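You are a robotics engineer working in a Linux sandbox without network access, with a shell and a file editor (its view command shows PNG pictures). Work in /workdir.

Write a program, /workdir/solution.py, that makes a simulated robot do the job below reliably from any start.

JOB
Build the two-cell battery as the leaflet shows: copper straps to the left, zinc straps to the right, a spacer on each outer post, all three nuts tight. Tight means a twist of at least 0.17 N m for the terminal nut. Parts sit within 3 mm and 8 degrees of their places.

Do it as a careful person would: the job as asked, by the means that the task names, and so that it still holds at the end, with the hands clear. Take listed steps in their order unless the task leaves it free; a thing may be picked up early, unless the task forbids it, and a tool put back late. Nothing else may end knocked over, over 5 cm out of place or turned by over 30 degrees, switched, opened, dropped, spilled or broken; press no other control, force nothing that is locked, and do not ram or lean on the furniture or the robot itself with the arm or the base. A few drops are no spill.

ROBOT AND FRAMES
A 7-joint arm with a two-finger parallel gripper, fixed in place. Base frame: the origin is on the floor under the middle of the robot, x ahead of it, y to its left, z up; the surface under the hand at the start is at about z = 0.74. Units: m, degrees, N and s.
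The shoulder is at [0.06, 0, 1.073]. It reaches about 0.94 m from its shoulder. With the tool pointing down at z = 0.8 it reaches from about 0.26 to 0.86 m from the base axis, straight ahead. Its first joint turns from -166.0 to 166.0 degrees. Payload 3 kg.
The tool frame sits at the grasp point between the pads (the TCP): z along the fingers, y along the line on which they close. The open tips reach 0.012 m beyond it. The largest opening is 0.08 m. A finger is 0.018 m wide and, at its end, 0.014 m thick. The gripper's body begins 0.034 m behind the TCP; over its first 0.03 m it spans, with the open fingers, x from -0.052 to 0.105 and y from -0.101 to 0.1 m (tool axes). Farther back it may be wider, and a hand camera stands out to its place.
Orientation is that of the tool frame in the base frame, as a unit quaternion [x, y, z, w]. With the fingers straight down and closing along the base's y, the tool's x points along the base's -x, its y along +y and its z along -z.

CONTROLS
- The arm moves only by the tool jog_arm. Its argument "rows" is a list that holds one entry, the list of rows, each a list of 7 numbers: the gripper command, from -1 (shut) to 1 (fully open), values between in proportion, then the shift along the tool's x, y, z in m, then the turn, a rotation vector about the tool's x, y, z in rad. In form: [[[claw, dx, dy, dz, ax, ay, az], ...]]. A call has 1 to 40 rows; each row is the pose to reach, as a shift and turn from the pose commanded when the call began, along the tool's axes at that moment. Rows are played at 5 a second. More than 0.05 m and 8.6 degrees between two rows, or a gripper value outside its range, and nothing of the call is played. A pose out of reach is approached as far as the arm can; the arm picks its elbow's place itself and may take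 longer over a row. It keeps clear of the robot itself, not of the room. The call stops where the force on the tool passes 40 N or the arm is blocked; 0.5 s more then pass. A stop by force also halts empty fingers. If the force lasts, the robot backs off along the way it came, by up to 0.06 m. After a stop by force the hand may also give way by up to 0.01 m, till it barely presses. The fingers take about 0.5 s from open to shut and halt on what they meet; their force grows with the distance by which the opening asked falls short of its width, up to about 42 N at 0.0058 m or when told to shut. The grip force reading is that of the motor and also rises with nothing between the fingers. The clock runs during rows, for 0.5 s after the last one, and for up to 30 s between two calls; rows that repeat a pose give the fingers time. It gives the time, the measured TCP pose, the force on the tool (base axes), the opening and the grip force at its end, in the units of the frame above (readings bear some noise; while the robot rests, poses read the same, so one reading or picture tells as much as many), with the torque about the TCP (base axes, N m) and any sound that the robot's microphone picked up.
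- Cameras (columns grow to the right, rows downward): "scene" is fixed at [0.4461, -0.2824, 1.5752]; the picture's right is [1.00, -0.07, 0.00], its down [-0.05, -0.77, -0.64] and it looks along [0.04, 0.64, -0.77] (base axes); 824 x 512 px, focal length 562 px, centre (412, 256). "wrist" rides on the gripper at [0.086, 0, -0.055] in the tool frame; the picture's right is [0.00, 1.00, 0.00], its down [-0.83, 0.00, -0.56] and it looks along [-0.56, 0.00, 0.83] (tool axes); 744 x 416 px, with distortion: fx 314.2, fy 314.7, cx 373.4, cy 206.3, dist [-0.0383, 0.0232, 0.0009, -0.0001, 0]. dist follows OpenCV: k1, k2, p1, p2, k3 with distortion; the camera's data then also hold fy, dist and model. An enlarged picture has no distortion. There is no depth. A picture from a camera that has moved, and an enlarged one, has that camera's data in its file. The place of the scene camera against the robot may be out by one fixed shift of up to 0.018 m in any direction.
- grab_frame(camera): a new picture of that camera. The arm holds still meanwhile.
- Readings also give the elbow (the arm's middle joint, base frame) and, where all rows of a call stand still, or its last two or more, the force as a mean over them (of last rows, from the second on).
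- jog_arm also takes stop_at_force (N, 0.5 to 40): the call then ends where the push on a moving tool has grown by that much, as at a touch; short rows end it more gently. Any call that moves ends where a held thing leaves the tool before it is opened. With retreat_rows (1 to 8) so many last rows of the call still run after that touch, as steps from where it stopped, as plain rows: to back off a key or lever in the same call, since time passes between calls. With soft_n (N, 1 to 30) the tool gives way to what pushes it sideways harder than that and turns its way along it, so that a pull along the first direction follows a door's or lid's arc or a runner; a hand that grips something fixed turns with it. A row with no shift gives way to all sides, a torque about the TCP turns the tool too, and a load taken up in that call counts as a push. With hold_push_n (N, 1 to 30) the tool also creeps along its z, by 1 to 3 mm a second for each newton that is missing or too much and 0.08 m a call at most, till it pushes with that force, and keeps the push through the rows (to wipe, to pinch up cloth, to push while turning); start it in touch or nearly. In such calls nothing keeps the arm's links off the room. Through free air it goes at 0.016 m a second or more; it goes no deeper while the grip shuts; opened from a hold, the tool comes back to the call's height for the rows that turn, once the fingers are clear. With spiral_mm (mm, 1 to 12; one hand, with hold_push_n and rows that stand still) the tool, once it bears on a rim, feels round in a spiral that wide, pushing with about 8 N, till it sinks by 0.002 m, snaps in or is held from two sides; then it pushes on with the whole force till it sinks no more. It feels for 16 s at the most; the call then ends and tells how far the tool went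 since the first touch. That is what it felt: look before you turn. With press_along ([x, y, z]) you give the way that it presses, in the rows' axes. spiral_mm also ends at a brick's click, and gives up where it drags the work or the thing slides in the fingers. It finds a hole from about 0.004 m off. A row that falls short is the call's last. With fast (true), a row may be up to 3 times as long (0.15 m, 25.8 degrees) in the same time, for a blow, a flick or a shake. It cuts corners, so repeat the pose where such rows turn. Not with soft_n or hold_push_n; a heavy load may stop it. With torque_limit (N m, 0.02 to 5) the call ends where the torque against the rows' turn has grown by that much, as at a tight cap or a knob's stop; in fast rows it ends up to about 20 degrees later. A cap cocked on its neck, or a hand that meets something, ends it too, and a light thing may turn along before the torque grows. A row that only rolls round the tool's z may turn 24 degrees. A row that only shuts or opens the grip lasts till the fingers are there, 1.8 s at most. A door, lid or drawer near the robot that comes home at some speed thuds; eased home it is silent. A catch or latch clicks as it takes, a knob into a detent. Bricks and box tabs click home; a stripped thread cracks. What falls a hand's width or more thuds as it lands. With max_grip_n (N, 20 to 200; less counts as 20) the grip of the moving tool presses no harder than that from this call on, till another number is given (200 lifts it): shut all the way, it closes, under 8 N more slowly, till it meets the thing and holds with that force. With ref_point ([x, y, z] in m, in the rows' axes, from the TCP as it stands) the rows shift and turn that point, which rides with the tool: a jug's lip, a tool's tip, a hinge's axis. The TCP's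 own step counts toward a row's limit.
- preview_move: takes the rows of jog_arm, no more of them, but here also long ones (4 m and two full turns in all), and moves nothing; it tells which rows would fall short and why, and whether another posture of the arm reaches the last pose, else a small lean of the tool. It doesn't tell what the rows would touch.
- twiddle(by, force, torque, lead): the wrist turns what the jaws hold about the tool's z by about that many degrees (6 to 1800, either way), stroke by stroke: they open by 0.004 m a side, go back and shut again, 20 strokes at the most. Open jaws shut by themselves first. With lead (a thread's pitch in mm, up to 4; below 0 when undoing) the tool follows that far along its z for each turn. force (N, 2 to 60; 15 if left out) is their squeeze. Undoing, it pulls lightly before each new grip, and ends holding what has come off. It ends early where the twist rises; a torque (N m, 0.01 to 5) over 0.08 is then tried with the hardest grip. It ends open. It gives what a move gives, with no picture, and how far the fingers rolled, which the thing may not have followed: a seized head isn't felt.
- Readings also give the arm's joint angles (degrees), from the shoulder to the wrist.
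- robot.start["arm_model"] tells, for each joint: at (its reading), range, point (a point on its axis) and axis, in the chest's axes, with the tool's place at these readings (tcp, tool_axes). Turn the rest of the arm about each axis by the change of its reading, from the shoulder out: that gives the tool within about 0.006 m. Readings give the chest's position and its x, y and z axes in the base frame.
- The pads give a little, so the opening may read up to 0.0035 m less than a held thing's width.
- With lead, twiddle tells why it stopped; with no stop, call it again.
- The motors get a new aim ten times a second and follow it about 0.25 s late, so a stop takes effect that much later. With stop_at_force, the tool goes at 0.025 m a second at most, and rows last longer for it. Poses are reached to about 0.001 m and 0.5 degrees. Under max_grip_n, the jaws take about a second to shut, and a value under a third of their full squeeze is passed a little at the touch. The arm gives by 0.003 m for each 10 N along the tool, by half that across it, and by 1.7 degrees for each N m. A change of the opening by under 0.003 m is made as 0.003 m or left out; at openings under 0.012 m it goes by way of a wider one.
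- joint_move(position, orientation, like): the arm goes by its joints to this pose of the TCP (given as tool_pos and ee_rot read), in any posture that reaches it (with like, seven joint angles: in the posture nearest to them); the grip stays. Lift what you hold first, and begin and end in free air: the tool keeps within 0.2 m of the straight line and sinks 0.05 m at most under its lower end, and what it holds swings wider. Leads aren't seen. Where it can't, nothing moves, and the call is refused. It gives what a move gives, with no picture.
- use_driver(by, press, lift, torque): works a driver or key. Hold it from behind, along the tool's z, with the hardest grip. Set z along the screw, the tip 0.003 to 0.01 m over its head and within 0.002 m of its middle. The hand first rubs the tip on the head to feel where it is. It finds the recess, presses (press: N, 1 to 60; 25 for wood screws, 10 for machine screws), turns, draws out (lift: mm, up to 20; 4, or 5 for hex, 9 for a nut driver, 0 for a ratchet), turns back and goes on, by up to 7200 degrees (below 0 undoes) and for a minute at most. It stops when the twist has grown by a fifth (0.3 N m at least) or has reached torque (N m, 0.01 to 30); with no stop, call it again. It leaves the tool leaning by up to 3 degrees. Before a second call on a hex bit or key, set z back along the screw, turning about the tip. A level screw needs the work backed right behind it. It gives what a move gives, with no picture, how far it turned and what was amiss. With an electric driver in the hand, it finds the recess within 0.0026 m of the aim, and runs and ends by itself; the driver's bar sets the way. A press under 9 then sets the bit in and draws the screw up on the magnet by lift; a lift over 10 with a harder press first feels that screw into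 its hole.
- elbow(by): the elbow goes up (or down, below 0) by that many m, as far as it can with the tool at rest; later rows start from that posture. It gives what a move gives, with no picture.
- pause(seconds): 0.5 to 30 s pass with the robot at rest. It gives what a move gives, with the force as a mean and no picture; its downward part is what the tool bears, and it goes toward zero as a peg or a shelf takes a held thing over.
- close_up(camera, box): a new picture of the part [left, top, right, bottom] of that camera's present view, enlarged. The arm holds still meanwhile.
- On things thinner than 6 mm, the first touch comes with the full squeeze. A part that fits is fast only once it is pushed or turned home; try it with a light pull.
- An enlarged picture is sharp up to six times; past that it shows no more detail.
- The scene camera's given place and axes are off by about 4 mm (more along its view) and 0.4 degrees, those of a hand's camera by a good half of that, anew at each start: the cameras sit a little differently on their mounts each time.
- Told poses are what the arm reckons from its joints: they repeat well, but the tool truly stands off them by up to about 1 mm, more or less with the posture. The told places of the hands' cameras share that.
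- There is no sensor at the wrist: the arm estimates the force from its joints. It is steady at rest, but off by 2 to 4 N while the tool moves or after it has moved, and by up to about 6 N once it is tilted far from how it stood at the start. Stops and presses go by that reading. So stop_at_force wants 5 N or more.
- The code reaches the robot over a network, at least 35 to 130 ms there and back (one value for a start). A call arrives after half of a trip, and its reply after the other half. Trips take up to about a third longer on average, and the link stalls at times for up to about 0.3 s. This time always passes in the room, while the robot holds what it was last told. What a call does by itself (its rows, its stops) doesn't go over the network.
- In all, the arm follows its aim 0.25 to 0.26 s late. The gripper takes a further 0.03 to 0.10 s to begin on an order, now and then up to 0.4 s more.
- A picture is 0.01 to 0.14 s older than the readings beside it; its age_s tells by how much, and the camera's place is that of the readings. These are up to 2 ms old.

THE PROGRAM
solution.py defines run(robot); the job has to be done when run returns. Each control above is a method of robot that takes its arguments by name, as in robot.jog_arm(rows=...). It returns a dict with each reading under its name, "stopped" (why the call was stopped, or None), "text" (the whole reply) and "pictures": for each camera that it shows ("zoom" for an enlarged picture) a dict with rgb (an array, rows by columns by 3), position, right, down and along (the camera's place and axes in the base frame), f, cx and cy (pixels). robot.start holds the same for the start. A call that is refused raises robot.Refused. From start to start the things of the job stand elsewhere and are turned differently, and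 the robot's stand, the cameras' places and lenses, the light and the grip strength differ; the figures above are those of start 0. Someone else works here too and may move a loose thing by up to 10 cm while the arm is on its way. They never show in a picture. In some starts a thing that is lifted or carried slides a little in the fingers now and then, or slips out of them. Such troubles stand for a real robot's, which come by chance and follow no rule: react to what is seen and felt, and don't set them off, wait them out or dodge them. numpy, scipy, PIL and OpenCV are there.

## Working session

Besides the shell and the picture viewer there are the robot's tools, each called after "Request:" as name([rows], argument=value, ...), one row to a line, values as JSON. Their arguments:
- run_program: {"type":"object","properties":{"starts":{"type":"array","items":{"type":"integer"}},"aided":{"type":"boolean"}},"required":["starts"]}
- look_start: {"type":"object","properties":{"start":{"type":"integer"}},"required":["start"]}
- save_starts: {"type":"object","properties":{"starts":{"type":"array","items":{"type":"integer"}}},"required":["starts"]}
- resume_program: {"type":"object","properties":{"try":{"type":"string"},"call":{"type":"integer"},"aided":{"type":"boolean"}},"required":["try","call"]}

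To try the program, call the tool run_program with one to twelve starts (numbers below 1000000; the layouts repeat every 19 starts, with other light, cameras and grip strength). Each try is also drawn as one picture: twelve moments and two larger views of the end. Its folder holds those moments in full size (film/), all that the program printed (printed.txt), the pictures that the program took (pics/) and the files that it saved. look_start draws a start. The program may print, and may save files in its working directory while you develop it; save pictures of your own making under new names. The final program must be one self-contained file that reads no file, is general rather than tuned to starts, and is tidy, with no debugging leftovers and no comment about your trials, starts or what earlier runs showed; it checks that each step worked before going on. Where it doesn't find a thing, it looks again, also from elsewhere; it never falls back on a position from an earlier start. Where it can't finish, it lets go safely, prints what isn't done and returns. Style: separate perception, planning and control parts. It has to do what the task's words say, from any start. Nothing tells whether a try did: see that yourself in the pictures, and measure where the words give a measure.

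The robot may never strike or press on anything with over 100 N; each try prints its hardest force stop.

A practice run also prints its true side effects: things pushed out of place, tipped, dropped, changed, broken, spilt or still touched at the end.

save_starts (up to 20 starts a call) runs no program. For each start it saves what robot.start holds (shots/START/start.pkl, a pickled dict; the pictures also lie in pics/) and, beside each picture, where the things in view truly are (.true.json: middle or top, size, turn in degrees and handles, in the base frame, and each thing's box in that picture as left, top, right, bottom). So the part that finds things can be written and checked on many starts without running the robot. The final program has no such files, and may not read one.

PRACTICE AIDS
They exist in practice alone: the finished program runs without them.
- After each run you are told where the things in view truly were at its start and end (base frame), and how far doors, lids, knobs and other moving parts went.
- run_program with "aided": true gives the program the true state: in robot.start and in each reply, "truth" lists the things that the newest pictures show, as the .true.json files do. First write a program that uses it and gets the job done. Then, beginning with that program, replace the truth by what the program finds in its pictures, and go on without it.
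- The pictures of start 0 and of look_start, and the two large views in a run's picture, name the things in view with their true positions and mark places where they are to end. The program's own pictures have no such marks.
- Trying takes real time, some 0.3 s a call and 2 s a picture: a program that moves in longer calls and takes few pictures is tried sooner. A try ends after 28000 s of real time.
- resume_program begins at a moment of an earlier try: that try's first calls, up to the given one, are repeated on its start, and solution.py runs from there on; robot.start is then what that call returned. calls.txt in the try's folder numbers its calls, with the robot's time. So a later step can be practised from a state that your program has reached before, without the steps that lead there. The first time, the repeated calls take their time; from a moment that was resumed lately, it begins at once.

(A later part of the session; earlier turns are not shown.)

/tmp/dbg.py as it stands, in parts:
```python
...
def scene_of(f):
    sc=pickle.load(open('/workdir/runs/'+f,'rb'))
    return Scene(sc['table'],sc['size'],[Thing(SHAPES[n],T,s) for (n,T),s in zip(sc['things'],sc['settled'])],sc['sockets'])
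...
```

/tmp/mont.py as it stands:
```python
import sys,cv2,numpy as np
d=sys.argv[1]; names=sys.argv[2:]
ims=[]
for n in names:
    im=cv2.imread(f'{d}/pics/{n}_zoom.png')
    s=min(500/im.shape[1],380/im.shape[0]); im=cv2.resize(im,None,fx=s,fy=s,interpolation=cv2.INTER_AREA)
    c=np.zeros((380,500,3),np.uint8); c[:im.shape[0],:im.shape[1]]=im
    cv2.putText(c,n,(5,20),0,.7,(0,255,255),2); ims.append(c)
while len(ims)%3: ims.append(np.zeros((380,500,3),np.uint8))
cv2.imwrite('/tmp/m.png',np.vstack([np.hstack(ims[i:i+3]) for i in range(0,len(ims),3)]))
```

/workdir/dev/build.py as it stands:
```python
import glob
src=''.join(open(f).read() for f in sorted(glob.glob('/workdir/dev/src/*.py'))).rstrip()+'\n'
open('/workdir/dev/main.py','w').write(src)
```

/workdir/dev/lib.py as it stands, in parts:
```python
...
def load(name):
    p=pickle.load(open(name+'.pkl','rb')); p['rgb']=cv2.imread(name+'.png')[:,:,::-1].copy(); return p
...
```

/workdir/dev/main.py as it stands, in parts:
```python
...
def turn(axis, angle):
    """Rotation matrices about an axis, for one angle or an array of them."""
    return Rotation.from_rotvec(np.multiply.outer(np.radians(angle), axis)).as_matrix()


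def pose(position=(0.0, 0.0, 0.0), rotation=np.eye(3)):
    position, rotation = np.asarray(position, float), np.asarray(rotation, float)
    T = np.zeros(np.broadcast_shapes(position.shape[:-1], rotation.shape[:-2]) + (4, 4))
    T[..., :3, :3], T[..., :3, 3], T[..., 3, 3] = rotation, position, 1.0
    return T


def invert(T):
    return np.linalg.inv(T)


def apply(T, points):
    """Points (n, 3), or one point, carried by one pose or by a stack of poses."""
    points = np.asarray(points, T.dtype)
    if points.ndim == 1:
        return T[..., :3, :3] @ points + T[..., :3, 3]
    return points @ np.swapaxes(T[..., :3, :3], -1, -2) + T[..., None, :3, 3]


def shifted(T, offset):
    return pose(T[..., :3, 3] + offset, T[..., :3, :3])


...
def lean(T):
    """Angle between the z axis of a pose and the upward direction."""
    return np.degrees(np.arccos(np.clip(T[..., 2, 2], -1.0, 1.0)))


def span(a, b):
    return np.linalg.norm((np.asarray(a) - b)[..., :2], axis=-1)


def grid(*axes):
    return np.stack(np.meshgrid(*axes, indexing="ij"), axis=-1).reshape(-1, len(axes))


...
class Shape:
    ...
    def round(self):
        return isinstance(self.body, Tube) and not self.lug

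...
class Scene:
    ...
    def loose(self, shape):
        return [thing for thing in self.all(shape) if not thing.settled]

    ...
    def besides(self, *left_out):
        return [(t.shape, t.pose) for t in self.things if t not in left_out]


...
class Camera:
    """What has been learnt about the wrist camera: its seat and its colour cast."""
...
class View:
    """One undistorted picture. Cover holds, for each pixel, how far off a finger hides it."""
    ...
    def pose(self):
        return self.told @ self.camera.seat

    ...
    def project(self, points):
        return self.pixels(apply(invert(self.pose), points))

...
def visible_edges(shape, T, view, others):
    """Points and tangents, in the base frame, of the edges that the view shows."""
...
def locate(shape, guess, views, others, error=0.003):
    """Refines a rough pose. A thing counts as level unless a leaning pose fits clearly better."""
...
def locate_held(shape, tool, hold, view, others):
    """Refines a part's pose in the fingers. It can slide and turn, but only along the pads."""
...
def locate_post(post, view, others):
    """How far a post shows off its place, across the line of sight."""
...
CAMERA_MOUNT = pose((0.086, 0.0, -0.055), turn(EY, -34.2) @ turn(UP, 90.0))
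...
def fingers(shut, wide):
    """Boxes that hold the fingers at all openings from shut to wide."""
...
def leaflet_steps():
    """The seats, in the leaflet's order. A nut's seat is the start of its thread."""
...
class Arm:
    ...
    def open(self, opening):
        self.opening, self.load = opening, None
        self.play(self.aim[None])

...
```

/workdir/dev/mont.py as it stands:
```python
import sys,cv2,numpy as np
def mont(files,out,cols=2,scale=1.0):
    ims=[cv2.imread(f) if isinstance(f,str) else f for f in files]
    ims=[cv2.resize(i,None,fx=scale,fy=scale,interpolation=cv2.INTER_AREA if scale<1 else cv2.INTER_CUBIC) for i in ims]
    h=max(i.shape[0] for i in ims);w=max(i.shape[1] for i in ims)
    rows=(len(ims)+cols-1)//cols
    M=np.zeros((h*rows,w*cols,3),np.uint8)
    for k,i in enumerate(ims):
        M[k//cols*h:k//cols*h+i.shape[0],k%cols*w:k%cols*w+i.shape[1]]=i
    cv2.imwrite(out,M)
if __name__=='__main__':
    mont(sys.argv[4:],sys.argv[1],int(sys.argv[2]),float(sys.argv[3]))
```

```bash
cd /workdir && cat dev/src/30_vision.py | sed -n 1,140p; cat /tmp/dbg.py | head -40
```

```text
# ======================================================================================
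# Perception: pictures, and matching shapes to them
# ======================================================================================

# A tint is log(R/G), log(B/G), counted from that of the table top. The tints of a material
# lie within some width of a line between two ends.
TINTS = {
    "table": ((-0.02, 0.02), (0.01, -0.01), 0.045),
    "brass": ((0.20, -0.50), (0.42, -1.05), 0.10),
    "copper": ((0.50, -0.33), (0.90, -0.70), 0.08),
    "clay": ((0.20, -0.20), (0.24, -0.26), 0.045),
    "steel": ((0.09, -0.09), (0.16, -0.18), 0.05),
    "paper": ((0.11, -0.11), (0.16, -0.16), 0.05),
    "wood": ((0.33, -0.38), (0.46, -0.54), 0.06),
    "dark wood": ((0.28, -0.15), (0.45, -0.32), 0.06),
    "red": ((0.55, -0.12), (1.10, -0.17), 0.09),
}
DIRECTIONS = 8
FAIR = 0.48


class Camera:
    """What has been learnt about the wrist camera: its seat and its colour cast."""

    def __init__(self):
        self.seat = pose()
        self.cast = np.zeros(2, np.float32)


class View:
    """One undistorted picture. Cover holds, for each pixel, how far off a finger hides it."""

    def __init__(self, picture, camera, fingers=()):
        self.rgb = np.asarray(picture["rgb"], np.uint8)
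        axes = np.column_stack([picture["right"], picture["down"], picture["along"]])
        self.told = pose(picture["position"], Rotation.from_matrix(axes).as_matrix())
        self.f = float(picture["f"])
        self.centre = np.array([picture["cx"], picture["cy"]], np.float32) - 0.5
        self.camera = camera
        self.height, self.width = self.rgb.shape[:2]
        self.cover = np.full((self.height, self.width), np.inf, np.float32)
        for uv, depth in sorted(map(self.project, fingers), key=lambda seen: -seen[1].min()):
            self.hide(uv, depth.min())
        self.maps = {}

    def hide(self, uv, depth):
        outline = cv2.convexHull(np.clip(uv, -1e4, 1e4).astype(np.int32))
        cv2.fillConvexPoly(self.cover, outline, depth)

    @property
    def pose(self):
        return self.told @ self.camera.seat

    @property
    def eye(self):
        return self.pose[:3, 3]

    def pixels(self, local):
        depth = np.maximum(local[..., 2], 1e-3)
        return local[..., :2] * (self.f / depth)[..., None] + self.centre, depth

    def project(self, points):
        return self.pixels(apply(invert(self.pose), points))

    def cells(self, uv, depth):
        """Flat pixel indices, and whether a point at that depth shows there."""
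        u, v = np.rint(uv[..., 0]), np.rint(uv[..., 1])
        inside = (u >= 2) & (u < self.width - 2) & (v >= 2) & (v < self.height - 2)
        index = np.where(inside, v * self.width + u, 0).astype(np.int32)
        return index, inside & (depth < self.cover.ravel()[index])

    def blurred(self, width):
        return cv2.GaussianBlur(self.rgb.astype(np.float32), (0, 0), width) + 8.0

    @cached_property
    def tint(self):
        logs = np.log(self.blurred(0.7))
        return cv2.GaussianBlur(logs[..., ::2] - logs[..., 1:2], (0, 0), 0.7)

    @cached_property
    def slopes(self):
        """Colour gradients along u and v, in units of the picture's own noise."""
        sharp, level, slopes = self.blurred(0.7), self.blurred(3.0), []
        for way in ((1, 0), (0, 1)):
            slope = cv2.Sobel(sharp, cv2.CV_32F, *way, scale=0.125) / level
            colour = cv2.GaussianBlur(slope[..., ::2] - slope[..., 1:2], (0, 0), 0.7)
            slopes.append(np.dstack([slope.mean(axis=2), colour]))
        du, dv = slopes
        noise = np.median(np.linalg.norm(du[::3, ::3], axis=2))
        return du / (2.5 * noise + 0.004), dv / (2.5 * noise + 0.004)

    def edge_strength(self, du, dv, nu, nv):
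        across, along = du * nu + dv * nv, du * nv - dv * nu
        across, along = (np.sqrt(np.einsum("...c,...c", g, g)) for g in (across, along))
        return np.maximum(across - along, 0.0)

    def edge_map(self, spread):
        """For each direction of an edge's normal: is there one within spread pixels?"""
        if spread not in self.maps:
            disc = cv2.getStructuringElement(cv2.MORPH_ELLIPSE, (2 * spread + 1,) * 2)
            layers = []
            for nu, nv, _ in heading(np.arange(DIRECTIONS) * 180.0 / DIRECTIONS).tolist():
                strength = self.edge_strength(*self.slopes, nu, nv)
                layer = cv2.dilate(strength ** 2 / (strength ** 2 + 4.0), disc)
                layers.append(cv2.GaussianBlur(layer, (0, 0), 0.5 * spread + 0.3))
            layers = np.maximum(np.array(layers) - 0.5 * np.mean(layers, axis=0), 0.0)
            self.maps[spread] = (255 * layers).astype(np.uint8).reshape(DIRECTIONS, -1)
        return self.maps[spread]

    def likeness(self, material):
        """How much each pixel looks like the material, from 0 to 255. Glass shows as edges."""
        if material == "glass":
            return self.edge_map(2).max(axis=0).reshape(self.cover.shape) * np.isinf(self.cover)
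        if material not in self.maps:
            first, last, width = map(np.float32, TINTS[material])
            line, off = last - first, self.tint - self.camera.cast - first
            off -= np.clip(off @ line / (line @ line), 0, 1)[..., None] * line
            far = (off[..., 0] ** 2 + off[..., 1] ** 2) / width ** 2
            self.maps[material] = (255 / (1 + far ** 2)).astype(np.uint8)
        return self.maps[material]


@dataclass
class Fit:
    """Quality is how well the edges in sight match, seen their share and count their number."""
    pose: np.ndarray
    quality: float = 0.0
    seen: float = 0.0
    count: int = 0

    @property
    def evidence(self):
        return (self.quality - FAIR) * self.count


def visible_edges(shape, T, view, others):
    """Points and tangents, in the base frame, of the edges that the view shows."""
    eye = apply(invert(T), view.eye)
    rows = shape.fine_edges
    rays = unit(eye - rows[:, 0])
import sys; sys.path.insert(0,'/workdir/dev')
from tools import *
def scene_of(f):
    sc=pickle.load(open('/workdir/runs/'+f,'rb'))
    return Scene(sc['table'],sc['size'],[Thing(SHAPES[n],T,s) for (n,T),s in zip(sc['things'],sc['settled'])],sc['sockets'])
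if __name__=='__main__':
  sc=scene_of(sys.argv[1]); shape=SHAPES[sys.argv[2]]
  print(sc.table[:3,3],bearing(sc.table[:3,0]),sc.table_size)
  for part in sc.loose(shape):
    print(part.pose.round(3))
    g=Ground(sc,[part]); spot=free_spot(sc,g); print('spot',spot,apply(invert(sc.table),spot))
    places,costs=parking_places(shape,spot,sc,g)
    for l in np.unique(lean(places).round()):
        m=lean(places).round()==l; print(l,costs[m].round(0))
    t=plan_parking(part,sc); print(t.cost, None if t.target is None else lean(t.target))
```

```bash
cd /workdir && cat dev/src/30_vision.py | sed -n 140,400p; sed -n 1,110p dev/src/40_planning.py
```

```text
    rays = unit(eye - rows[:, 0])
    rows = rows[np.einsum("nkc,nc->nk", rows[:, 2:], rays).max(axis=1) > 0.05]
    sides = np.concatenate([piece.outline(eye, shape.step) for piece in shape.pieces])
    points = apply(T, np.concatenate([rows[:, 0], sides]))
    tangents = np.concatenate([rows[:, 1], np.tile(UP, (len(sides), 1))]) @ T[:3, :3].T
    shown = view.cells(*view.project(points))[1]
    total = len(points)
    points, tangents = points[shown], tangents[shown]
    rays = unit(view.eye - points)
    free = np.ones(len(points), bool)
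    for other, place in [(shape, T), *others]:
        to_other = apply(place, other.middle) - points
        if (np.linalg.norm(np.cross(to_other, rays), axis=1) < other.size).any():
            free &= ~other.blocks(apply(invert(place), points), rays @ place[:3, :3])
    return points[free], tangents[free], free.sum() / max(total, 1)


def unexplained(view, scene):
    """A copy of the view that hides the edges of the known things, and the leaflet's print."""
    rest, lines = copy.copy(view), np.zeros(view.cover.shape, np.uint8)
    for thing in scene.things:
        points, tangents, _ = visible_edges(thing.shape, thing.pose, view, scene.besides(thing))
        ends = points[:, None] + thing.shape.step * np.array([[-0.6], [0.6]]) * tangents[:, None]
        cv2.polylines(lines, np.rint(view.project(ends)[0]).astype(np.int32), False, 1, 5)
    rest.cover = np.where(lines, np.float32(0.0), view.cover)
    for leaflet in scene.all(LEAFLET):
        uv, depth = view.project(apply(leaflet.pose, LEAFLET.hull))
        if (depth > 0.03).any():
            rest.hide(uv[depth > 0.03], 0.0)
    return rest


def edge_candidates(view, points, tangents, pivot, reach, keep=5):
    """Looks across each edge point for edges in the picture.

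    Gives their offsets and weights, the size of a pixel, and how a small shift and a
    turn about the pivot move the point across its edge. All lengths are metres there.
    """
    uv, depth = view.project(points)
    along = unit(view.project(points + 1e-4 * tangents)[0] - uv)
    normal = np.column_stack([along[:, 1], -along[:, 0]])
    pixel = depth / view.f
    slant = -np.einsum("nc,nc->n", normal, uv - view.centre) / view.f
    across = np.column_stack([normal, slant]) @ view.pose[:3, :3].T
    jacobian = np.hstack([across, np.cross(points - pivot, across)])
    half = int(np.clip(reach / np.median(pixel), 3, 90))
    offsets = np.arange(-half, half + 1, dtype=np.float32)
    where = (uv[:, None] + normal[:, None] * offsets[:, None]).astype(np.float32)
    du, dv = (cv2.remap(s, where, None, cv2.INTER_LINEAR) for s in view.slopes)
    strength = view.edge_strength(du, dv, normal[:, None, :1], normal[:, None, 1:])
    strength *= view.cells(where, depth[:, None])[1]
    a, b, c = strength[:, :-2], strength[:, 1:-1], strength[:, 2:]
    weight = np.where((b > a) & (b >= c), b ** 2 / (b ** 2 + 2.0), 0.0)
    exact = offsets[1:-1] + np.clip(0.5 * (a - c) / np.minimum(a - 2 * b + c, -1e-6), -1, 1)
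    best = np.argsort(-weight, axis=1)[:, :keep]
    return (np.take_along_axis(exact, best, 1) * pixel[:, None],
            np.take_along_axis(weight, best, 1), pixel, jacobian)


def fit_shape(shape, guess, views, slack, reach, frame=np.eye(3), others=(), pivot=None):
    """Moves a shape till its edges lie on those of the pictures.

    Slack holds the expected errors of the guess: three shifts and three turns along the
    axes of the frame, about the pivot. Reach is how far off an edge may be at first.
    """
    pivot = shape.middle if pivot is None else pivot
    root = np.kron(np.eye(2), frame) * np.r_[slack[:3], np.radians(slack[3:])]
    prior = np.linalg.inv(root @ root.T)
    random = np.random.default_rng(0)
    T, moved, quality, seen = guess, np.zeros(6), 0.0, 0.0
    for width, starts in ((reach, 40), (reach / 2.5, 12), (reach / 6, 1), (0.0, 0)):
        centre = apply(T, pivot)
        edges = [(v, *visible_edges(shape, T, v, others)) for v in views]
        found = [edge_candidates(v, p, t, centre, width) for v, p, t, _ in edges if len(p) > 5]
        if not found:
            return Fit(guess)
        offset, weight, pixel, J = (np.concatenate(column) for column in zip(*found))
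        sharp = np.hypot(0.6 * pixel, 0.00008)[:, None]
        if not starts:
            quality = (weight * np.exp(-0.125 * (offset / sharp) ** 2)).max(axis=1).mean()
            seen = sum(share for *_, share in edges)
            break
        x = random.normal(size=(starts, 6)) @ root.T
        x *= np.minimum(1.0, 0.4 * width / np.sqrt(((x @ J.T) ** 2).mean(axis=1)))[:, None]
        x[0] = 0.0
        for blur in width * np.array([0.25, 0.17, 0.12, 0.08, 0.05, 0.03, 0.015, 0.0, 0.0]):
            sigma = np.hypot(sharp, blur)
            miss = offset - (x @ J.T)[..., None]
            vote = weight * np.exp(-0.5 * (miss / sigma) ** 2)
            mass = vote.sum(axis=2) + 0.15
            scale = 0.3 / (mass * sigma[:, 0] ** 2)
            H = np.einsum("kn,ni,nj->kij", (mass - 0.15) * scale, J, J, optimize=True) + prior
            g = ((vote * miss).sum(axis=2) * scale) @ J - (x + moved) @ prior
            x += np.linalg.solve(H, g[..., None])[..., 0]
        cost = 0.5 * np.einsum("ki,ij,kj->k", x + moved, prior, x + moved)
        step = x[np.argmax(0.3 * np.log(mass).sum(axis=1) - cost)]
        moved += step
        R = Rotation.from_rotvec(step[3:]).as_matrix()
        T = pose(centre + step[:3] - R @ centre, R) @ T
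    return Fit(T, float(quality), float(seen), len(offset))


def calibrate(camera, base, views, rounds=2):
    """Finds the camera's true seat from views of the base. Gives the base's pose, or None."""
    marks = []
    for view in views:
        fit = fit_shape(BASE, base, [view], (0.003, 0.003, 0.003, 0.5, 0.5, 0.8), 0.009)
        if fit.quality > 0.4:
            points = visible_edges(BASE, fit.pose, view, ())[0][::5]
            marks.append((view, apply(invert(fit.pose), points), view.project(points)[0]))
    if len(marks) < 3:
        return None

    def poses(x):
        x = x * [*[0.002] * 3, *[0.004] * 3, 0.02, 0.02, 0.0003, 5.0]
        seat = pose(x[:3], Rotation.from_rotvec(x[3:6]).as_matrix())
        return seat, at_height(base, TABLE_Z) @ pose(x[6:9], turn(UP, x[9]))

    def misses(x):
        seat, place = poses(x)
        rows = [x]
        for view, local, seen in marks:
            uv, depth = view.pixels(apply(invert(view.told @ seat) @ place, local))
            miss = (uv - seen) * depth[:, None] / view.f
            rows.append(miss.ravel() / (0.0001 * np.sqrt(len(local))))
        return np.concatenate(rows)

    camera.seat, base = poses(least_squares(misses, np.zeros(10), diff_step=1e-3).x)
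    return base if rounds == 1 else calibrate(camera, base, views, rounds - 1)


# ======================================================================================
# Planning: reach, clearance, routes, places to look from
# ======================================================================================

SHOULDER = np.array([0.06, 0.0, 1.073])
ARM_STRETCH, WRIST_OFFSET, WRIST_TO_TOOL = 0.719, 0.088, 0.207
ROLL_MIDDLE, ROLL_RANGE, WRIST_BEND = 45.0, 152.0, 130.0
MOST_TILT = 56.0
WIDEST = 0.08
PAD_HALF, PAD_BACK, PAD_TIP = 0.009, -0.008, 0.012
CAMERA_MOUNT = pose((0.086, 0.0, -0.055), turn(EY, -34.2) @ turn(UP, 90.0))
FIELD_OF_VIEW = np.array([1.1, 0.62])
CARRY_Z = TABLE_Z + 0.14
BACK_OFF = 0.055

HAND = [Box("hand", (-0.022, -0.102, -0.060), (0.022, 0.102, -0.034)),
        Box("hand", (-0.031, -0.102, -0.105), (0.031, 0.102, -0.060)),
        Box("hand", (-0.052, -0.018, -0.090), (-0.022, 0.018, -0.044)),
        Box("hand", (0.070, -0.017, -0.110), (0.107, 0.017, -0.048)),
        Box("hand", (0.022, -0.017, -0.110), (0.070, 0.017, -0.075))]
WRIST = Tube("hand", 0.058, -0.26, -0.105)
HAND_POINTS = np.concatenate([box.hull(0.011) for box in HAND] + [WRIST.hull(0.02)])
KNUCKLE_POINTS = Tube("arm", 0.052, -0.057, 0.130, x=WRIST_OFFSET).hull(0.012)


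def fingers(shut, wide):
    """Boxes that hold the fingers at all openings from shut to wide."""
    boxes = []
    for half, inner, outer, back, front in ((PAD_HALF, 0.0, 0.0145, PAD_BACK, PAD_TIP),
                                            (0.0100, 0.004, 0.022, -0.020, PAD_BACK),
                                            (0.0110, 0.006, 0.028, -0.036, -0.020)):
        near, far = shut / 2 + inner, wide / 2 + outer
        boxes += [Box("hand", (-half, near, back), (half, far, front)),
                  Box("hand", (-half, -far, back), (half, -near, front))]
    return boxes


@cache
def finger_points(shut, wide, step):
    return np.concatenate([box.hull(step) for box in fingers(shut, wide)])


def hand_rotation(yaw, pitch=0.0):
    """Fingers down, camera looking along yaw; pitch swings the fingers that way too."""
    return turn(UP, yaw) @ turn(EY, -np.asarray(pitch, float)) @ np.diag([-1.0, 1.0, -1.0])


def azimuth(point):
    return bearing(point - SHOULDER)


def backed_off(T, distance=BACK_OFF):
    return T @ pose((0.0, 0.0, -distance))


def swing_and_yaw(T):
    """The hand's swing away from straight down, and its yaw within the wrist's range."""
    z = T[..., :3, 2]
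    swing = unit(np.cross(z, UP)) * np.arccos(np.clip(-z[..., 2:], -1.0, 1.0))
    level = Rotation.from_rotvec(-swing).as_matrix() @ T[..., :3, :3]
    return swing, wrap(bearing(-level[..., 0]), azimuth(T[..., :3, 3]) + ROLL_MIDDLE)


def posture(T):
    """For a stack of tool poses: the arm's spare reach, the wrist's roll and the hand's tilt.

    A wrist that is bent far back needs some bend in the elbow too, which costs reach.
    """
    z, place = T[:, :3, 2], T[:, :3, 3]
    flange = place - WRIST_TO_TOOL * z - SHOULDER
    axial = (flange * z).sum(axis=1)
    radial = np.linalg.norm(flange - axial[:, None] * z, axis=1) - WRIST_OFFSET
    bend = np.maximum(np.arctan2(radial, axial) - np.radians(WRIST_BEND), 0.0)
    spare = ARM_STRETCH - np.hypot(axial, radial) - bend ** 2 / 2.3
    roll = np.abs(swing_and_yaw(T)[1] - azimuth(place) - ROLL_MIDDLE)
    return spare, roll, 180.0 - lean(T)


def strain(T):
    """How far tool poses are past the limits for planning. Up to 1, the arm still gets there."""
    spare, roll, tilt = posture(T)
    wrist = span(apply(T, -WRIST_TO_TOOL * UP), SHOULDER)
    return np.max([(0.002 - spare) / 0.003, (roll - ROLL_RANGE) / 8.0, (tilt - MOST_TILT) / 10.0,
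                   (0.25 - span(T[:, :3, 3], SHOULDER)) / 0.03,
                   np.minimum((0.33 - wrist) / 0.05, (tilt - 35.0) / 10.0)], axis=0)


def posture_cost(T, steady=False):
    """How awkward a stack of tool poses is for the arm; infinite if out of reach.

    Where the hand has to be steady, its tilt counts double.
    """
    spare, roll, tilt = posture(T)
    cost = ((1 + steady) * (tilt / 35.0) ** 2 + 2.0 * np.maximum(1.0 - spare / 0.02, 0.0) ** 2
            + 0.2 * (roll / ROLL_RANGE) ** 2 + np.maximum(roll - 135.0, 0.0) / 15.0)
    return np.where(strain(T) > 0.0, np.inf, cost)


def body_room(T, ground):
    """The headroom of the hand's body and of the knuckle, in which the forearm ends.

    The knuckle's axis lies across the arm and the tool, and it stands out to the left.
    """
    z, left = T[:, :3, 2], heading(azimuth(T[:, :3, 3]) + 90.0)
    inward = unit(np.cross(left, z))
    knuckle = pose(apply(T, -WRIST_TO_TOOL * UP), np.stack([inward, -z, np.cross(z, inward)], -1))
    return np.minimum(ground.headroom(T, HAND_POINTS),
                      ground.headroom(knuckle, KNUCKLE_POINTS, walls=False))
```

```bash
cd /workdir && cat dev/tools.py | head -50; cat > /tmp/off.py <<'E'
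import sys; sys.path.insert(0,'/workdir/dev')
from dbg import *
import json
def picview(run,n,cam,w=None):
    d=json.load(open(f'/workdir/runs/{run}/pics/{n}_zoom.json'))
    d['rgb']=cv2.imread(f'/workdir/runs/{run}/pics/{n}_zoom.png')[:,:,::-1]
    v=View(d,cam); tool=v.told@invert(CAMERA_MOUNT)
    if w is not None:
        corners = [grid(*zip(np.add(box.low, -0.0007), np.add(box.high, 0.0007))) for box in fingers(w,w)]
        v=View(d,cam,[apply(tool,c) for c in corners])
    return v,tool
def cam_of(f):
    p=pickle.load(open('/workdir/runs/'+f,'rb')); c=Camera(); c.seat=p['seat']; c.cast=p['cast']; return c
def draw(v,items,name):
    im=cv2.resize(v.rgb[:,:,::-1],None,fx=2,fy=2,interpolation=cv2.INTER_CUBIC)
    for k,(s,T) in enumerate(items):
        p,_,_=visible_edges(s,T,v,[x for x in items if x[1] is not T])
        for u in v.project(p)[0]: cv2.circle(im,tuple(np.rint(2*u+.5).astype(int)),1,[(0,255,0),(0,0,255),(255,0,255),(255,255,0)][k%4],-1)
    cv2.imwrite(name,im)
E
ls runs/032_start174/*.pkl | grep scene
```

```text
import sys,pickle,cv2,numpy as np,glob,time
sys.path.insert(0,'/workdir/dev')
import build
import main as M
from main import *
from mont import mont
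np.set_printoptions(precision=4,suppress=True,linewidth=160)
def fingers_of(T,w):
    out=[]
    for s in(1,-1):
        for lo,hi in(((-.0095,0,-.008),(.0095,.0145,.0125)),):
            out.append(apply(T,grid([lo[0],hi[0]],s*(w/2+np.array([lo[1],hi[1]])),[lo[2],hi[2]])))
        out.append(apply(T,np.r_[grid([-.0105,.0105],s*(w/2+np.array([.005,.017])),[-.004]),grid([-.012,.012],s*(w/2+np.array([.008,.030])),[-.035])]))
    return out
def lv(name,cam):
    p=pickle.load(open(name+'.pkl','rb')); p['rgb']=cv2.imread(name+'.png')[:,:,::-1].copy()
    T=pose(p['tp'],p['tR']); v=View(p,cam,fingers_of(T,p['w'])); v.truth=p['truth']; v.tool=T; v.w=p['w']; return v
def draw(v,items,mask=True,gain=1.0):
    im=np.clip(v.rgb[:,:,::-1]*gain,0,255).astype(np.uint8).copy()
    if mask:
        cs,_=cv2.findContours(np.isfinite(v.cover).astype(np.uint8),0,1); cv2.drawContours(im,cs,-1,(255,0,255),1)
    for shape,T in items:
        P,t,_=visible_edges(shape,T,v,())
        for u,w in v.project(P)[0]: cv2.circle(im,(int(round(u)),int(round(w))),0 if v.f<400 else 1,(0,255,0),-1)
    return im
NAMES={'battery jar':JAR,'copper sleeve':SLEEVE,'porous pot':POT,'zinc rod':ROD,'spacer washer':SPACER,'terminal nut':NUT,'parts board':BOARD,'rod block':BLOCK}
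def true_pose(t):
    s=NAMES[t['name']]; c=np.array(t['centre']); y=t['yaw']; c[2]=t['foot_top_z'][0]
    if s is SLEEVE: c=c+.01725*heading(y); y+=180
    if s is ROD: c=c-.026*heading(y)
    return s,pose(c,turn(UP,y))
BASES={1:(.492,.451,-45),14:(.494,.523,-45),9:(.564,.379,-45),7:(.344,-.458,-135)}
KEY={'jar':'battery jar','sleeve':'copper sleeve','pot':'porous pot','rod':'zinc rod','washer':'spacer washer','nut':'terminal nut'}
def centre_truth(v,name):
    return min((t for t in v.truth if t['name']==name),key=lambda t:np.linalg.norm(v.project(np.array(t['centre']))[0]-[v.width/2,v.height/2]))
def calibrated(s,pre='cal'):
    cam=Camera(); x,y,a=BASES[s]; B=pose([x,y,.74],turn(UP,a))
    vs=[lv(f'/workdir/runs/009_start{s}/{pre}{k}',cam) for k in range(3)]
    for _ in range(2): B=calibrate(cam,B,vs)
    return cam,B,vs
def load_scene(d):
    sc=pickle.load(open(d+'/scene.pkl','rb')); S={s.name:s for s in (*PARTS,BASE,BOARD,BLOCK,LEAFLET)}
    scene=Scene(sc['table'],sc['size'],[Thing(S[n],T) for n,T in sc['things']])
    cam=Camera(); cam.seat=sc['seat']; cam.cast=sc['cast']
    return scene,cam
def all_truth(d,n=10):
    tr={}
    for f in sorted(glob.glob(d+'/v*.pkl'))[:n]:
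        for t in pickle.load(open(f,'rb'))['truth'] or []:
            tr[(t['name'],tuple(np.round(t['centre'],2)))]=t
runs/032_start174/scene.pkl
runs/032_start174/scene_114.pkl
runs/032_start174/scene_132.pkl
runs/032_start174/scene_149.pkl
runs/032_start174/scene_167.pkl
runs/032_start174/scene_183.pkl
runs/032_start174/scene_201.pkl
runs/032_start174/scene_218.pkl
runs/032_start174/scene_35.pkl
runs/032_start174/scene_50.pkl
runs/032_start174/scene_66.pkl
runs/032_start174/scene_83.pkl
runs/032_start174/scene_98.pkl
```

```bash
cd /workdir && cat > /tmp/a174.py <<'E'
import sys; sys.path.insert(0,'/tmp')
from off import *
sc=scene_of('032_start174/scene_149.pkl'); cam=cam_of('032_start174/v040.pkl')
base=sc.all(BASE)[0]; seat=[s for s in leaflet_steps() if s.name=='left zinc rod'][0]
print(seat)
target=base.pose@seat.pose; print('target',target[:3,3])
hold=None
out=[]
for n in ('196','202','206'):
    v,tool=picview('031_start174',n,cam,0.0136 if n!='196' else .08)
    print(n,'tool',tool[:3,3],lean(tool))
    if n=='196':
        for rod in sc.loose(ROD):
            f=locate(ROD,rod.pose,[v],sc.besides(rod)); print(f.pose[:3,3],f.quality,f.seen,lean(f.pose))
            if f.seen>.7 and span(f.pose[:3,3],tool[:3,3])<.01: R=f.pose; T0=tool; sc.things.remove(rod)
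        hold=pose((0,0,0.0987),turn(EY,180)); continue
    f=locate_held(ROD,tool,hold,v,sc.besides()); hold=invert(tool)@f.pose
    print(f.quality,f.seen,'hold',hold[:3,3],'lean',lean(f.pose),'eye',apply(f.pose,(.05,0,.088)),'want',apply(target,(.05,0,.088)))
    post=base.pose@pose(seat.post*EX)
    d=locate_post(post,v,[*sc.besides(base),(ROD,f.pose)]); print('post',d)
    draw(v,[(ROD,f.pose),(POST,shifted(post,d))],f'/tmp/o{n}.png')
E
python /tmp/a174.py
```

```text
Seat(name='left zinc rod', shape=Shape(name='zinc rod', pieces=[Tube(material='steel', radius=0.007, low=0.0, high=0.105, bore=0.0, floor=0.0, x=0.0, bevel=0.001, sink=0.0), Box(material='steel', low=(0.006, -0.005, 0.087), high=(0.042, 0.005, 0.089)), Tube(material='brass', radius=0.009, low=0.086, high=0.09, bore=0.00347, floor=0.0, x=0.05, bevel=0.0, sink=0.0007)], step=0.0012, lug=Tube(material='brass', radius=0.009, low=0.086, high=0.09, bore=0.00347, floor=0.0, x=0.05, bevel=0.0, sink=0.0007), mark=2), pose=array([[ 1.  ,  0.  ,  0.  , -0.05],
       [ 0.  ,  1.  ,  0.  ,  0.  ],
       [ 0.  ,  0.  ,  1.  ,  0.02],
       [ 0.  ,  0.  ,  0.  ,  1.  ]]), post=0.0, early=0.0, depth=np.float64(0.015))
target [0.459  0.4164 0.7599]
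196 tool [0.612  0.2063 0.8997] 179.68034172143012
[0.6118 0.2054 0.7456] 0.767215791214116 0.8436018957345972 0.10659645397169694
[0.5649 0.1832 0.7454] 0.8524451503499014 0.8323262839879154 0.17456088745115889
202 tool [0.4574 0.417  0.9777] 179.5999819121792
0.44642081725218985 0.4251207729468599 hold [-0.0003  0.0009  0.0978] lean 0.33051997579031495 eye [0.4249 0.4546 0.9679] want [0.494  0.3811 0.8481]
post [0. 0. 0.]
206 tool [0.4587 0.4165 0.8887] 178.9993738617954
0.4108326092000457 0.3532258064516129 hold [-0.001   0.0006  0.0981] lean 0.4919218612859291 eye [0.4267 0.455  0.8782] want [0.494  0.3811 0.8481]
post [0. 0. 0.]
```

View /tmp/o206.png

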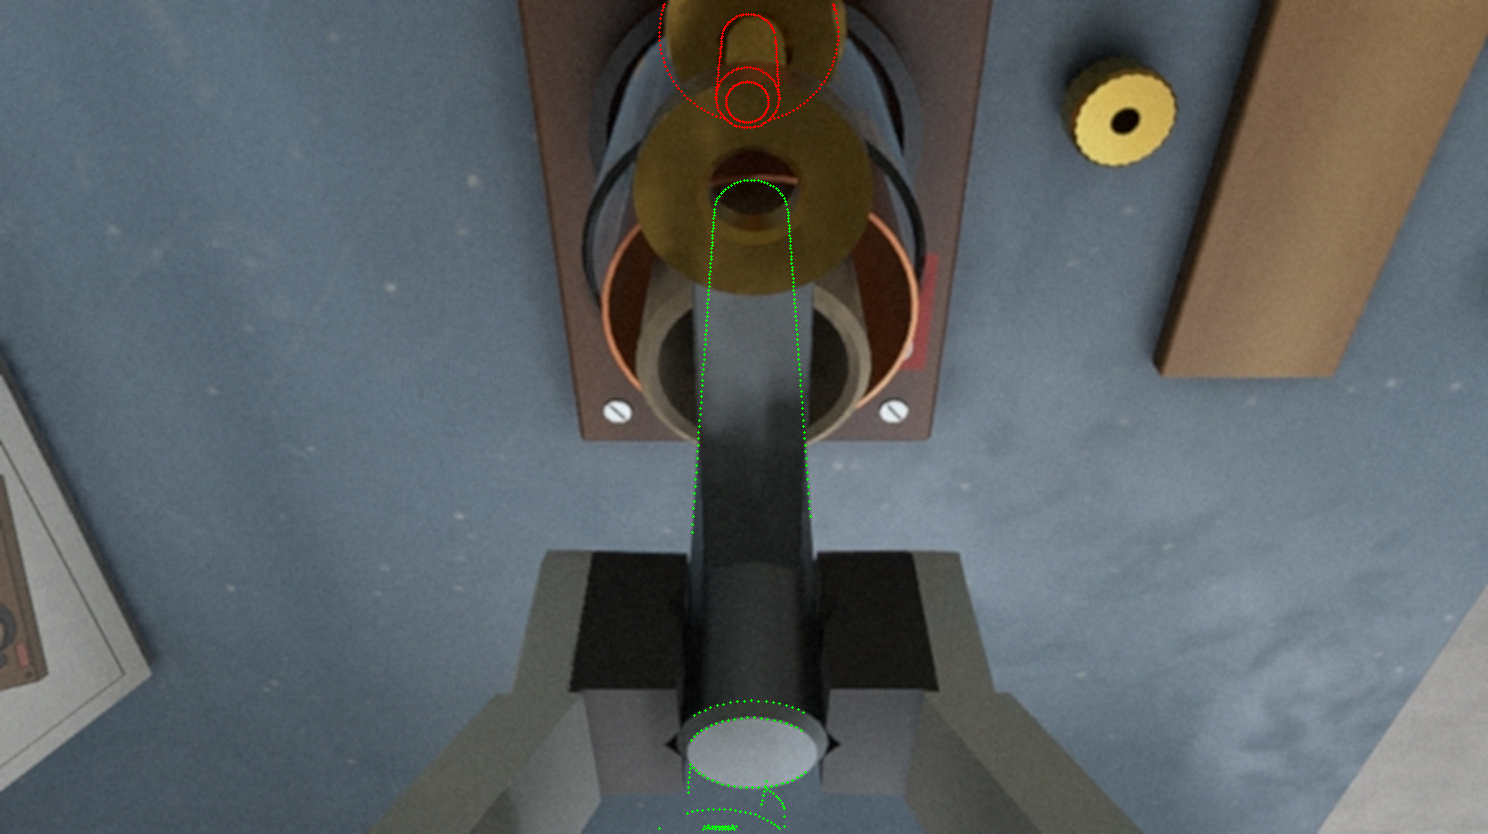

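```bash
cd /workdir && sed -i 's/turn(EY,180)); continue/turn(EX,180)); continue/; s/^print(seat)//' /tmp/a174.py && python /tmp/a174.py; grep -n -B3 -A40 "^def leaflet_steps" dev/src/*.py | cut -d- -f3- | head -90; grep -n -A22 "^def sits" dev/main.py
```

```text
target [0.459  0.4164 0.7599]
196 tool [0.612  0.2063 0.8997] 179.68034172143012
[0.6118 0.2054 0.7456] 0.767215791214116 0.8436018957345972 0.10659645397169694
[0.5649 0.1832 0.7454] 0.8524451503499014 0.8323262839879154 0.17456088745115889
202 tool [0.4574 0.417  0.9777] 179.5999819121792
0.813363205815117 0.6748366013071896 hold [-0.0004  0.0008  0.0979] lean 0.2783722403099315 eye [0.4927 0.3812 0.9678] want [0.494  0.3811 0.8481]
post [0. 0. 0.]
206 tool [0.4587 0.4165 0.8887] 178.9993738617954
0.7801126929455926 0.6290849673202614 hold [-0.0009  0.0007  0.0979] lean 0.3291996333067451 eye [0.4938 0.3804 0.879 ] want [0.494  0.3811 0.8481]
post [-0.0001 -0.001  -0.0002]
SOCKET = Seat("hole in the block", ROD, pose(), depth=BLOCK.body.high[2] - SOCKET_FLOOR)


dev/src/45_grasps.py:28:def leaflet_steps():
    """The seats, in the leaflet's order. A nut's seat is the start of its thread."""
    cells = (("left", -POST_PITCH / 2), ("right", POST_PITCH / 2))
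    posts = (("left", -POST_PITCH), ("middle", 0.0), ("right", POST_PITCH))
    floor, layer = BASE_TOP + JAR.body.floor, SPACER.body.high

    def in_cells(shape, z, strap=0, depth=0.0):
        facing = turn(UP, 90.0 - 90.0 * strap)
        return [Seat(f"{side} {shape.name}", shape, pose((x, 0.0, z), facing),
                     x + strap * STRAP_REACH if strap else None, depth=depth) for side, x in cells]

    def on_posts(shape, heights, early=0.0):
        return [Seat(f"{side} {shape.name}", shape, pose((x, 0.0, FLANGE_TOP + z)), x, early)
                for (side, x), z in zip(posts, heights) if z is not None]

    return [*in_cells(JAR, BASE_TOP, depth=SEAT_TOP - BASE_TOP),
            *in_cells(SLEEVE, floor, strap=-1),
            *in_cells(POT, floor),
            *on_posts(SPACER, (layer, None, 0.0), early=0.004),
            *in_cells(ROD, floor + POT.body.floor, strap=1),
            *on_posts(NUT, [2 * layer + THREAD] * 3)]


FINGER_GAP = 0.005
TURNS = pose(rotation=turn(UP, np.arange(0.0, 360.0, 15.0)))
DETOUR_COST = 6.0
PUSH = 0.035


@dataclass
class Transfer:
    """Takes a part to a target pose, on a seat or not. Grip is the tool's pose on the part."""
    part: Thing
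    grip: np.ndarray = None
    target: np.ndarray = None
    cost: float = np.inf
    seat: Seat = None


def openings(shape):
    """The jaws' opening on the part, and just clear of it."""
1572:def sits(part, seat, base):
1573-    """Whether a part is on its seat, well within what the job allows."""
1574-    if part.shape is not seat.shape:
1575-        return False
1576-    off = invert(base @ seat.pose) @ part.pose
1577-    play = part.shape.lug is None and seat.post is not None
1578-    aside = span(apply(off, [np.zeros(3), 2 * part.shape.middle]), 0.0).max()
1579-    low = -THREAD if part.shape is NUT else 0.0
1580-    yaw = bearing(off[:3, 0]) if part.shape.lug else 0.0
1581-    return bool(aside < (0.003 if play else 0.0023) and low - 0.003 < off[2, 3] < 0.003
1582-                and lean(off) < 6.0 and abs(yaw) < 5.0)
1583-
1584-
1585-# ======================================================================================
1586-# Control: the arm and its camera
1587-# ======================================================================================
1588-
1589-TOUCH, GRIP, WRENCH_GRIP, FIRM_GRIP = 8.0, 22.0, 32.0, 60.0
1590-OUT_OF_REACH = "the pose is out of reach"
1591-
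1592-
1593-class Setback(Exception):
1594-    """A step went wrong in a way that a new look and another try may mend."""
```

View /tmp/o206.png

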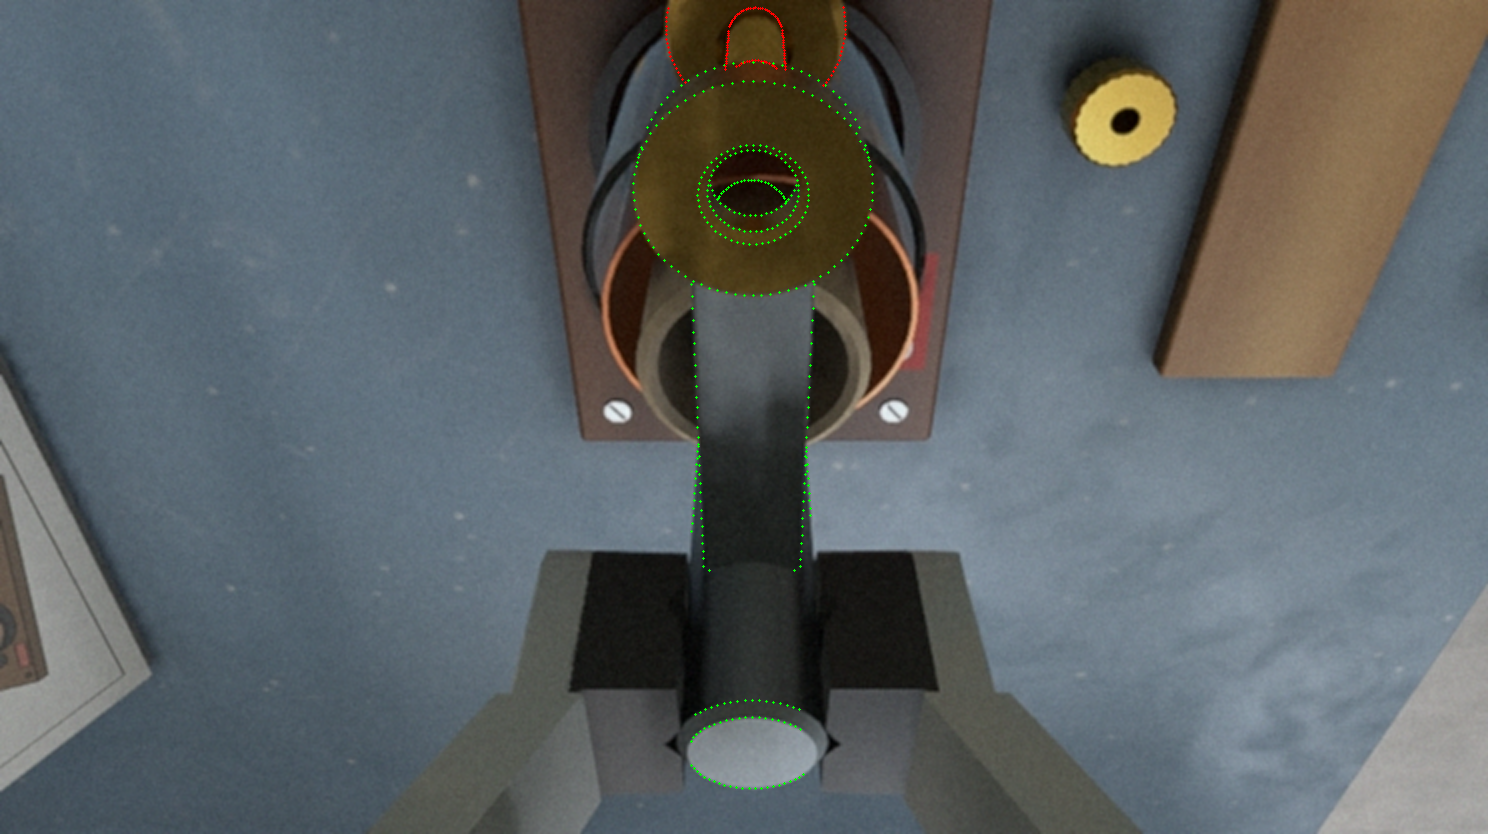

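```bash
cd /workdir && cat > solution.py <<'E'
import numpy as np
def show(r,tag):
    t=[x for x in r.get('truth') or [] if x['name']=='zinc rod' and x['centre'][1]>.3]
    print(tag,r['tool_pos'],np.round(r['ee_rot'],3),r['wrist_force'],r['width'],r['grip_force'],r['stopped'],[(x['centre'],x['yaw'],x['tilt']) for x in t])
def run(robot):
    show(robot.start,'start')
    box=[270.,20.,480.,330.]
    r=robot.close_up(camera='wrist',box=box)
    t=[x for x in r.get('truth') or [] if x['name']=='zinc rod' and x['centre'][1]>.3]; print([(x['centre'],x['yaw'],x['tilt']) for x in t])
    for k in range(5):
        r=robot.jog_arm(rows=[[[-1,0,0,d,0,0,0] for d in (.001,.002,.003)]],stop_at_force=8.0)
        show(r,k)
        robot.close_up(camera='wrist',box=box)
        if r['stopped']: break
E
```

```text
(no output)
```

Request:
resume_program(try="031_start174", call=177, aided=true)

```text
start 174: the program ran to its end; ended at 446 s after 11 calls; force stops 0; side effects: cell zinc is still touched; picture: runs/033_start174/film.png
truly, at the start (base frame, m): battery jar middle [0.228, 0.441, 0.769], turned 70.0 degrees; copper sleeve middle [0.596, 0.441, 0.785], turned 63.0 degrees; porous pot middle [0.562, 0.049, 0.781], turned 75.0 degrees; zinc rod middle [0.576, 0.16, 0.797], turned -64.0 degrees; spacer washer middle [0.433, 0.25, 0.758], turned -45.0 degrees; battery jar middle [0.166, 0.515, 0.769], turned 24.0 degrees; copper sleeve middle [0.371, 0.656, 0.785], turned -17.0 degrees; porous pot middle [0.727, 0.302, 0.781], turned 131.0 degrees; zinc rod middle [0.622, 0.182, 0.797], turned -64.0 degrees; spacer washer middle [0.469, 0.214, 0.758], turned -45.0 degrees; terminal nut middle [0.329, 0.553, 0.747], turned -36.0 degrees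; terminal nut middle [0.277, 0.303, 0.747], turned -47.0 degrees; terminal nut middle [0.402, 0.356, 0.747], turned 13.0 degrees; rod block middle [0.598, 0.172, 0.76], turned -64.0 degrees; parts board middle [0.398, 0.285, 0.748], turned -45.0 degrees
truly, at the end (base frame, m): battery jar middle [0.529, 0.346, 0.781], turned 57.0 degrees; copper sleeve middle [0.447, 0.427, 0.802], turned -45.0 degrees; porous pot middle [0.463, 0.411, 0.797], turned 165.0 degrees; spacer washer middle [0.423, 0.451, 0.848], turned 0.0 degrees; battery jar middle [0.459, 0.415, 0.781], turned 68.0 degrees; copper sleeve middle [0.516, 0.358, 0.801], turned -45.0 degrees; zinc rod middle [0.482, 0.396, 0.824], turned -40.0 degrees; terminal nut middle [0.329, 0.553, 0.747], turned -36.0 degrees; terminal nut middle [0.277, 0.303, 0.747], turned -47.0 degrees; terminal nut middle [0.402, 0.356, 0.747], turned 13.0 degrees; parts board middle [0.398, 0.285, 0.748], turned -45.0 degrees; leaflet middle [0.673, 0.628, 0.873], turned -49.0 degrees; rod block middle [0.598, 0.172, 0.76], turned -64.0 degrees
truly, parts that move: lab balance side door slides from 0 (shut) to 108 (open) mm: 0 at the start, 0 to 0 on the way, 0 at the end
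start [0.4587, 0.4156, 0.8757] [ 0.923 -0.384  0.008  0.003] [-0.7, 0.5, -0.8] 0.0136 33.7 None [([0.478, 0.399, 0.828], -41.0, 1)]
[([0.478, 0.399, 0.828], -41.0, 1)]
0 [0.4586, 0.4157, 0.8741] [ 0.923 -0.384  0.01   0.003] [-1.2, 0.2, 2.0] 0.0136 32.6 None [([0.478, 0.398, 0.827], -41.0, 1)]
1 [0.4581, 0.4155, 0.8716] [ 0.923 -0.384  0.01   0.004] [-1.1, 0.7, 2.1] 0.0136 32.7 None [([0.48, 0.397, 0.826], -41.0, 4)]
2 [0.4587, 0.4155, 0.8684] [ 0.923 -0.384  0.01   0.003] [-2.0, 1.6, 3.7] 0.0136 33.7 None [([0.482, 0.395, 0.825], -40.0, 8)]
3 [0.4587, 0.4158, 0.8677] [ 0.923 -0.384  0.01   0.003] [-2.8, 1.4, 7.4] 0.0136 32.7 None [([0.482, 0.395, 0.825], -40.0, 9)]
4 [0.4582, 0.417, 0.8668] [ 0.924 -0.383  0.01   0.002] [-3.6, 2.9, 13.1] 0.0136 33.0 None [([0.482, 0.396, 0.824], -40.0, 10)]
```

```bash
cd /workdir && ls runs/033_start174/pics | tail -14; python /tmp/mont.py runs/033_start174 $(ls runs/033_start174/pics/*zoom.png | tail -6 | xargs -n1 basename | cut -d_ -f1)
```

```text
210_zoom.json
210_zoom.png
212_zoom.json
212_zoom.png
214_zoom.json
214_zoom.png
216_zoom.json
216_zoom.png
218_zoom.json
218_zoom.png
221_zoom.json
221_zoom.png
```

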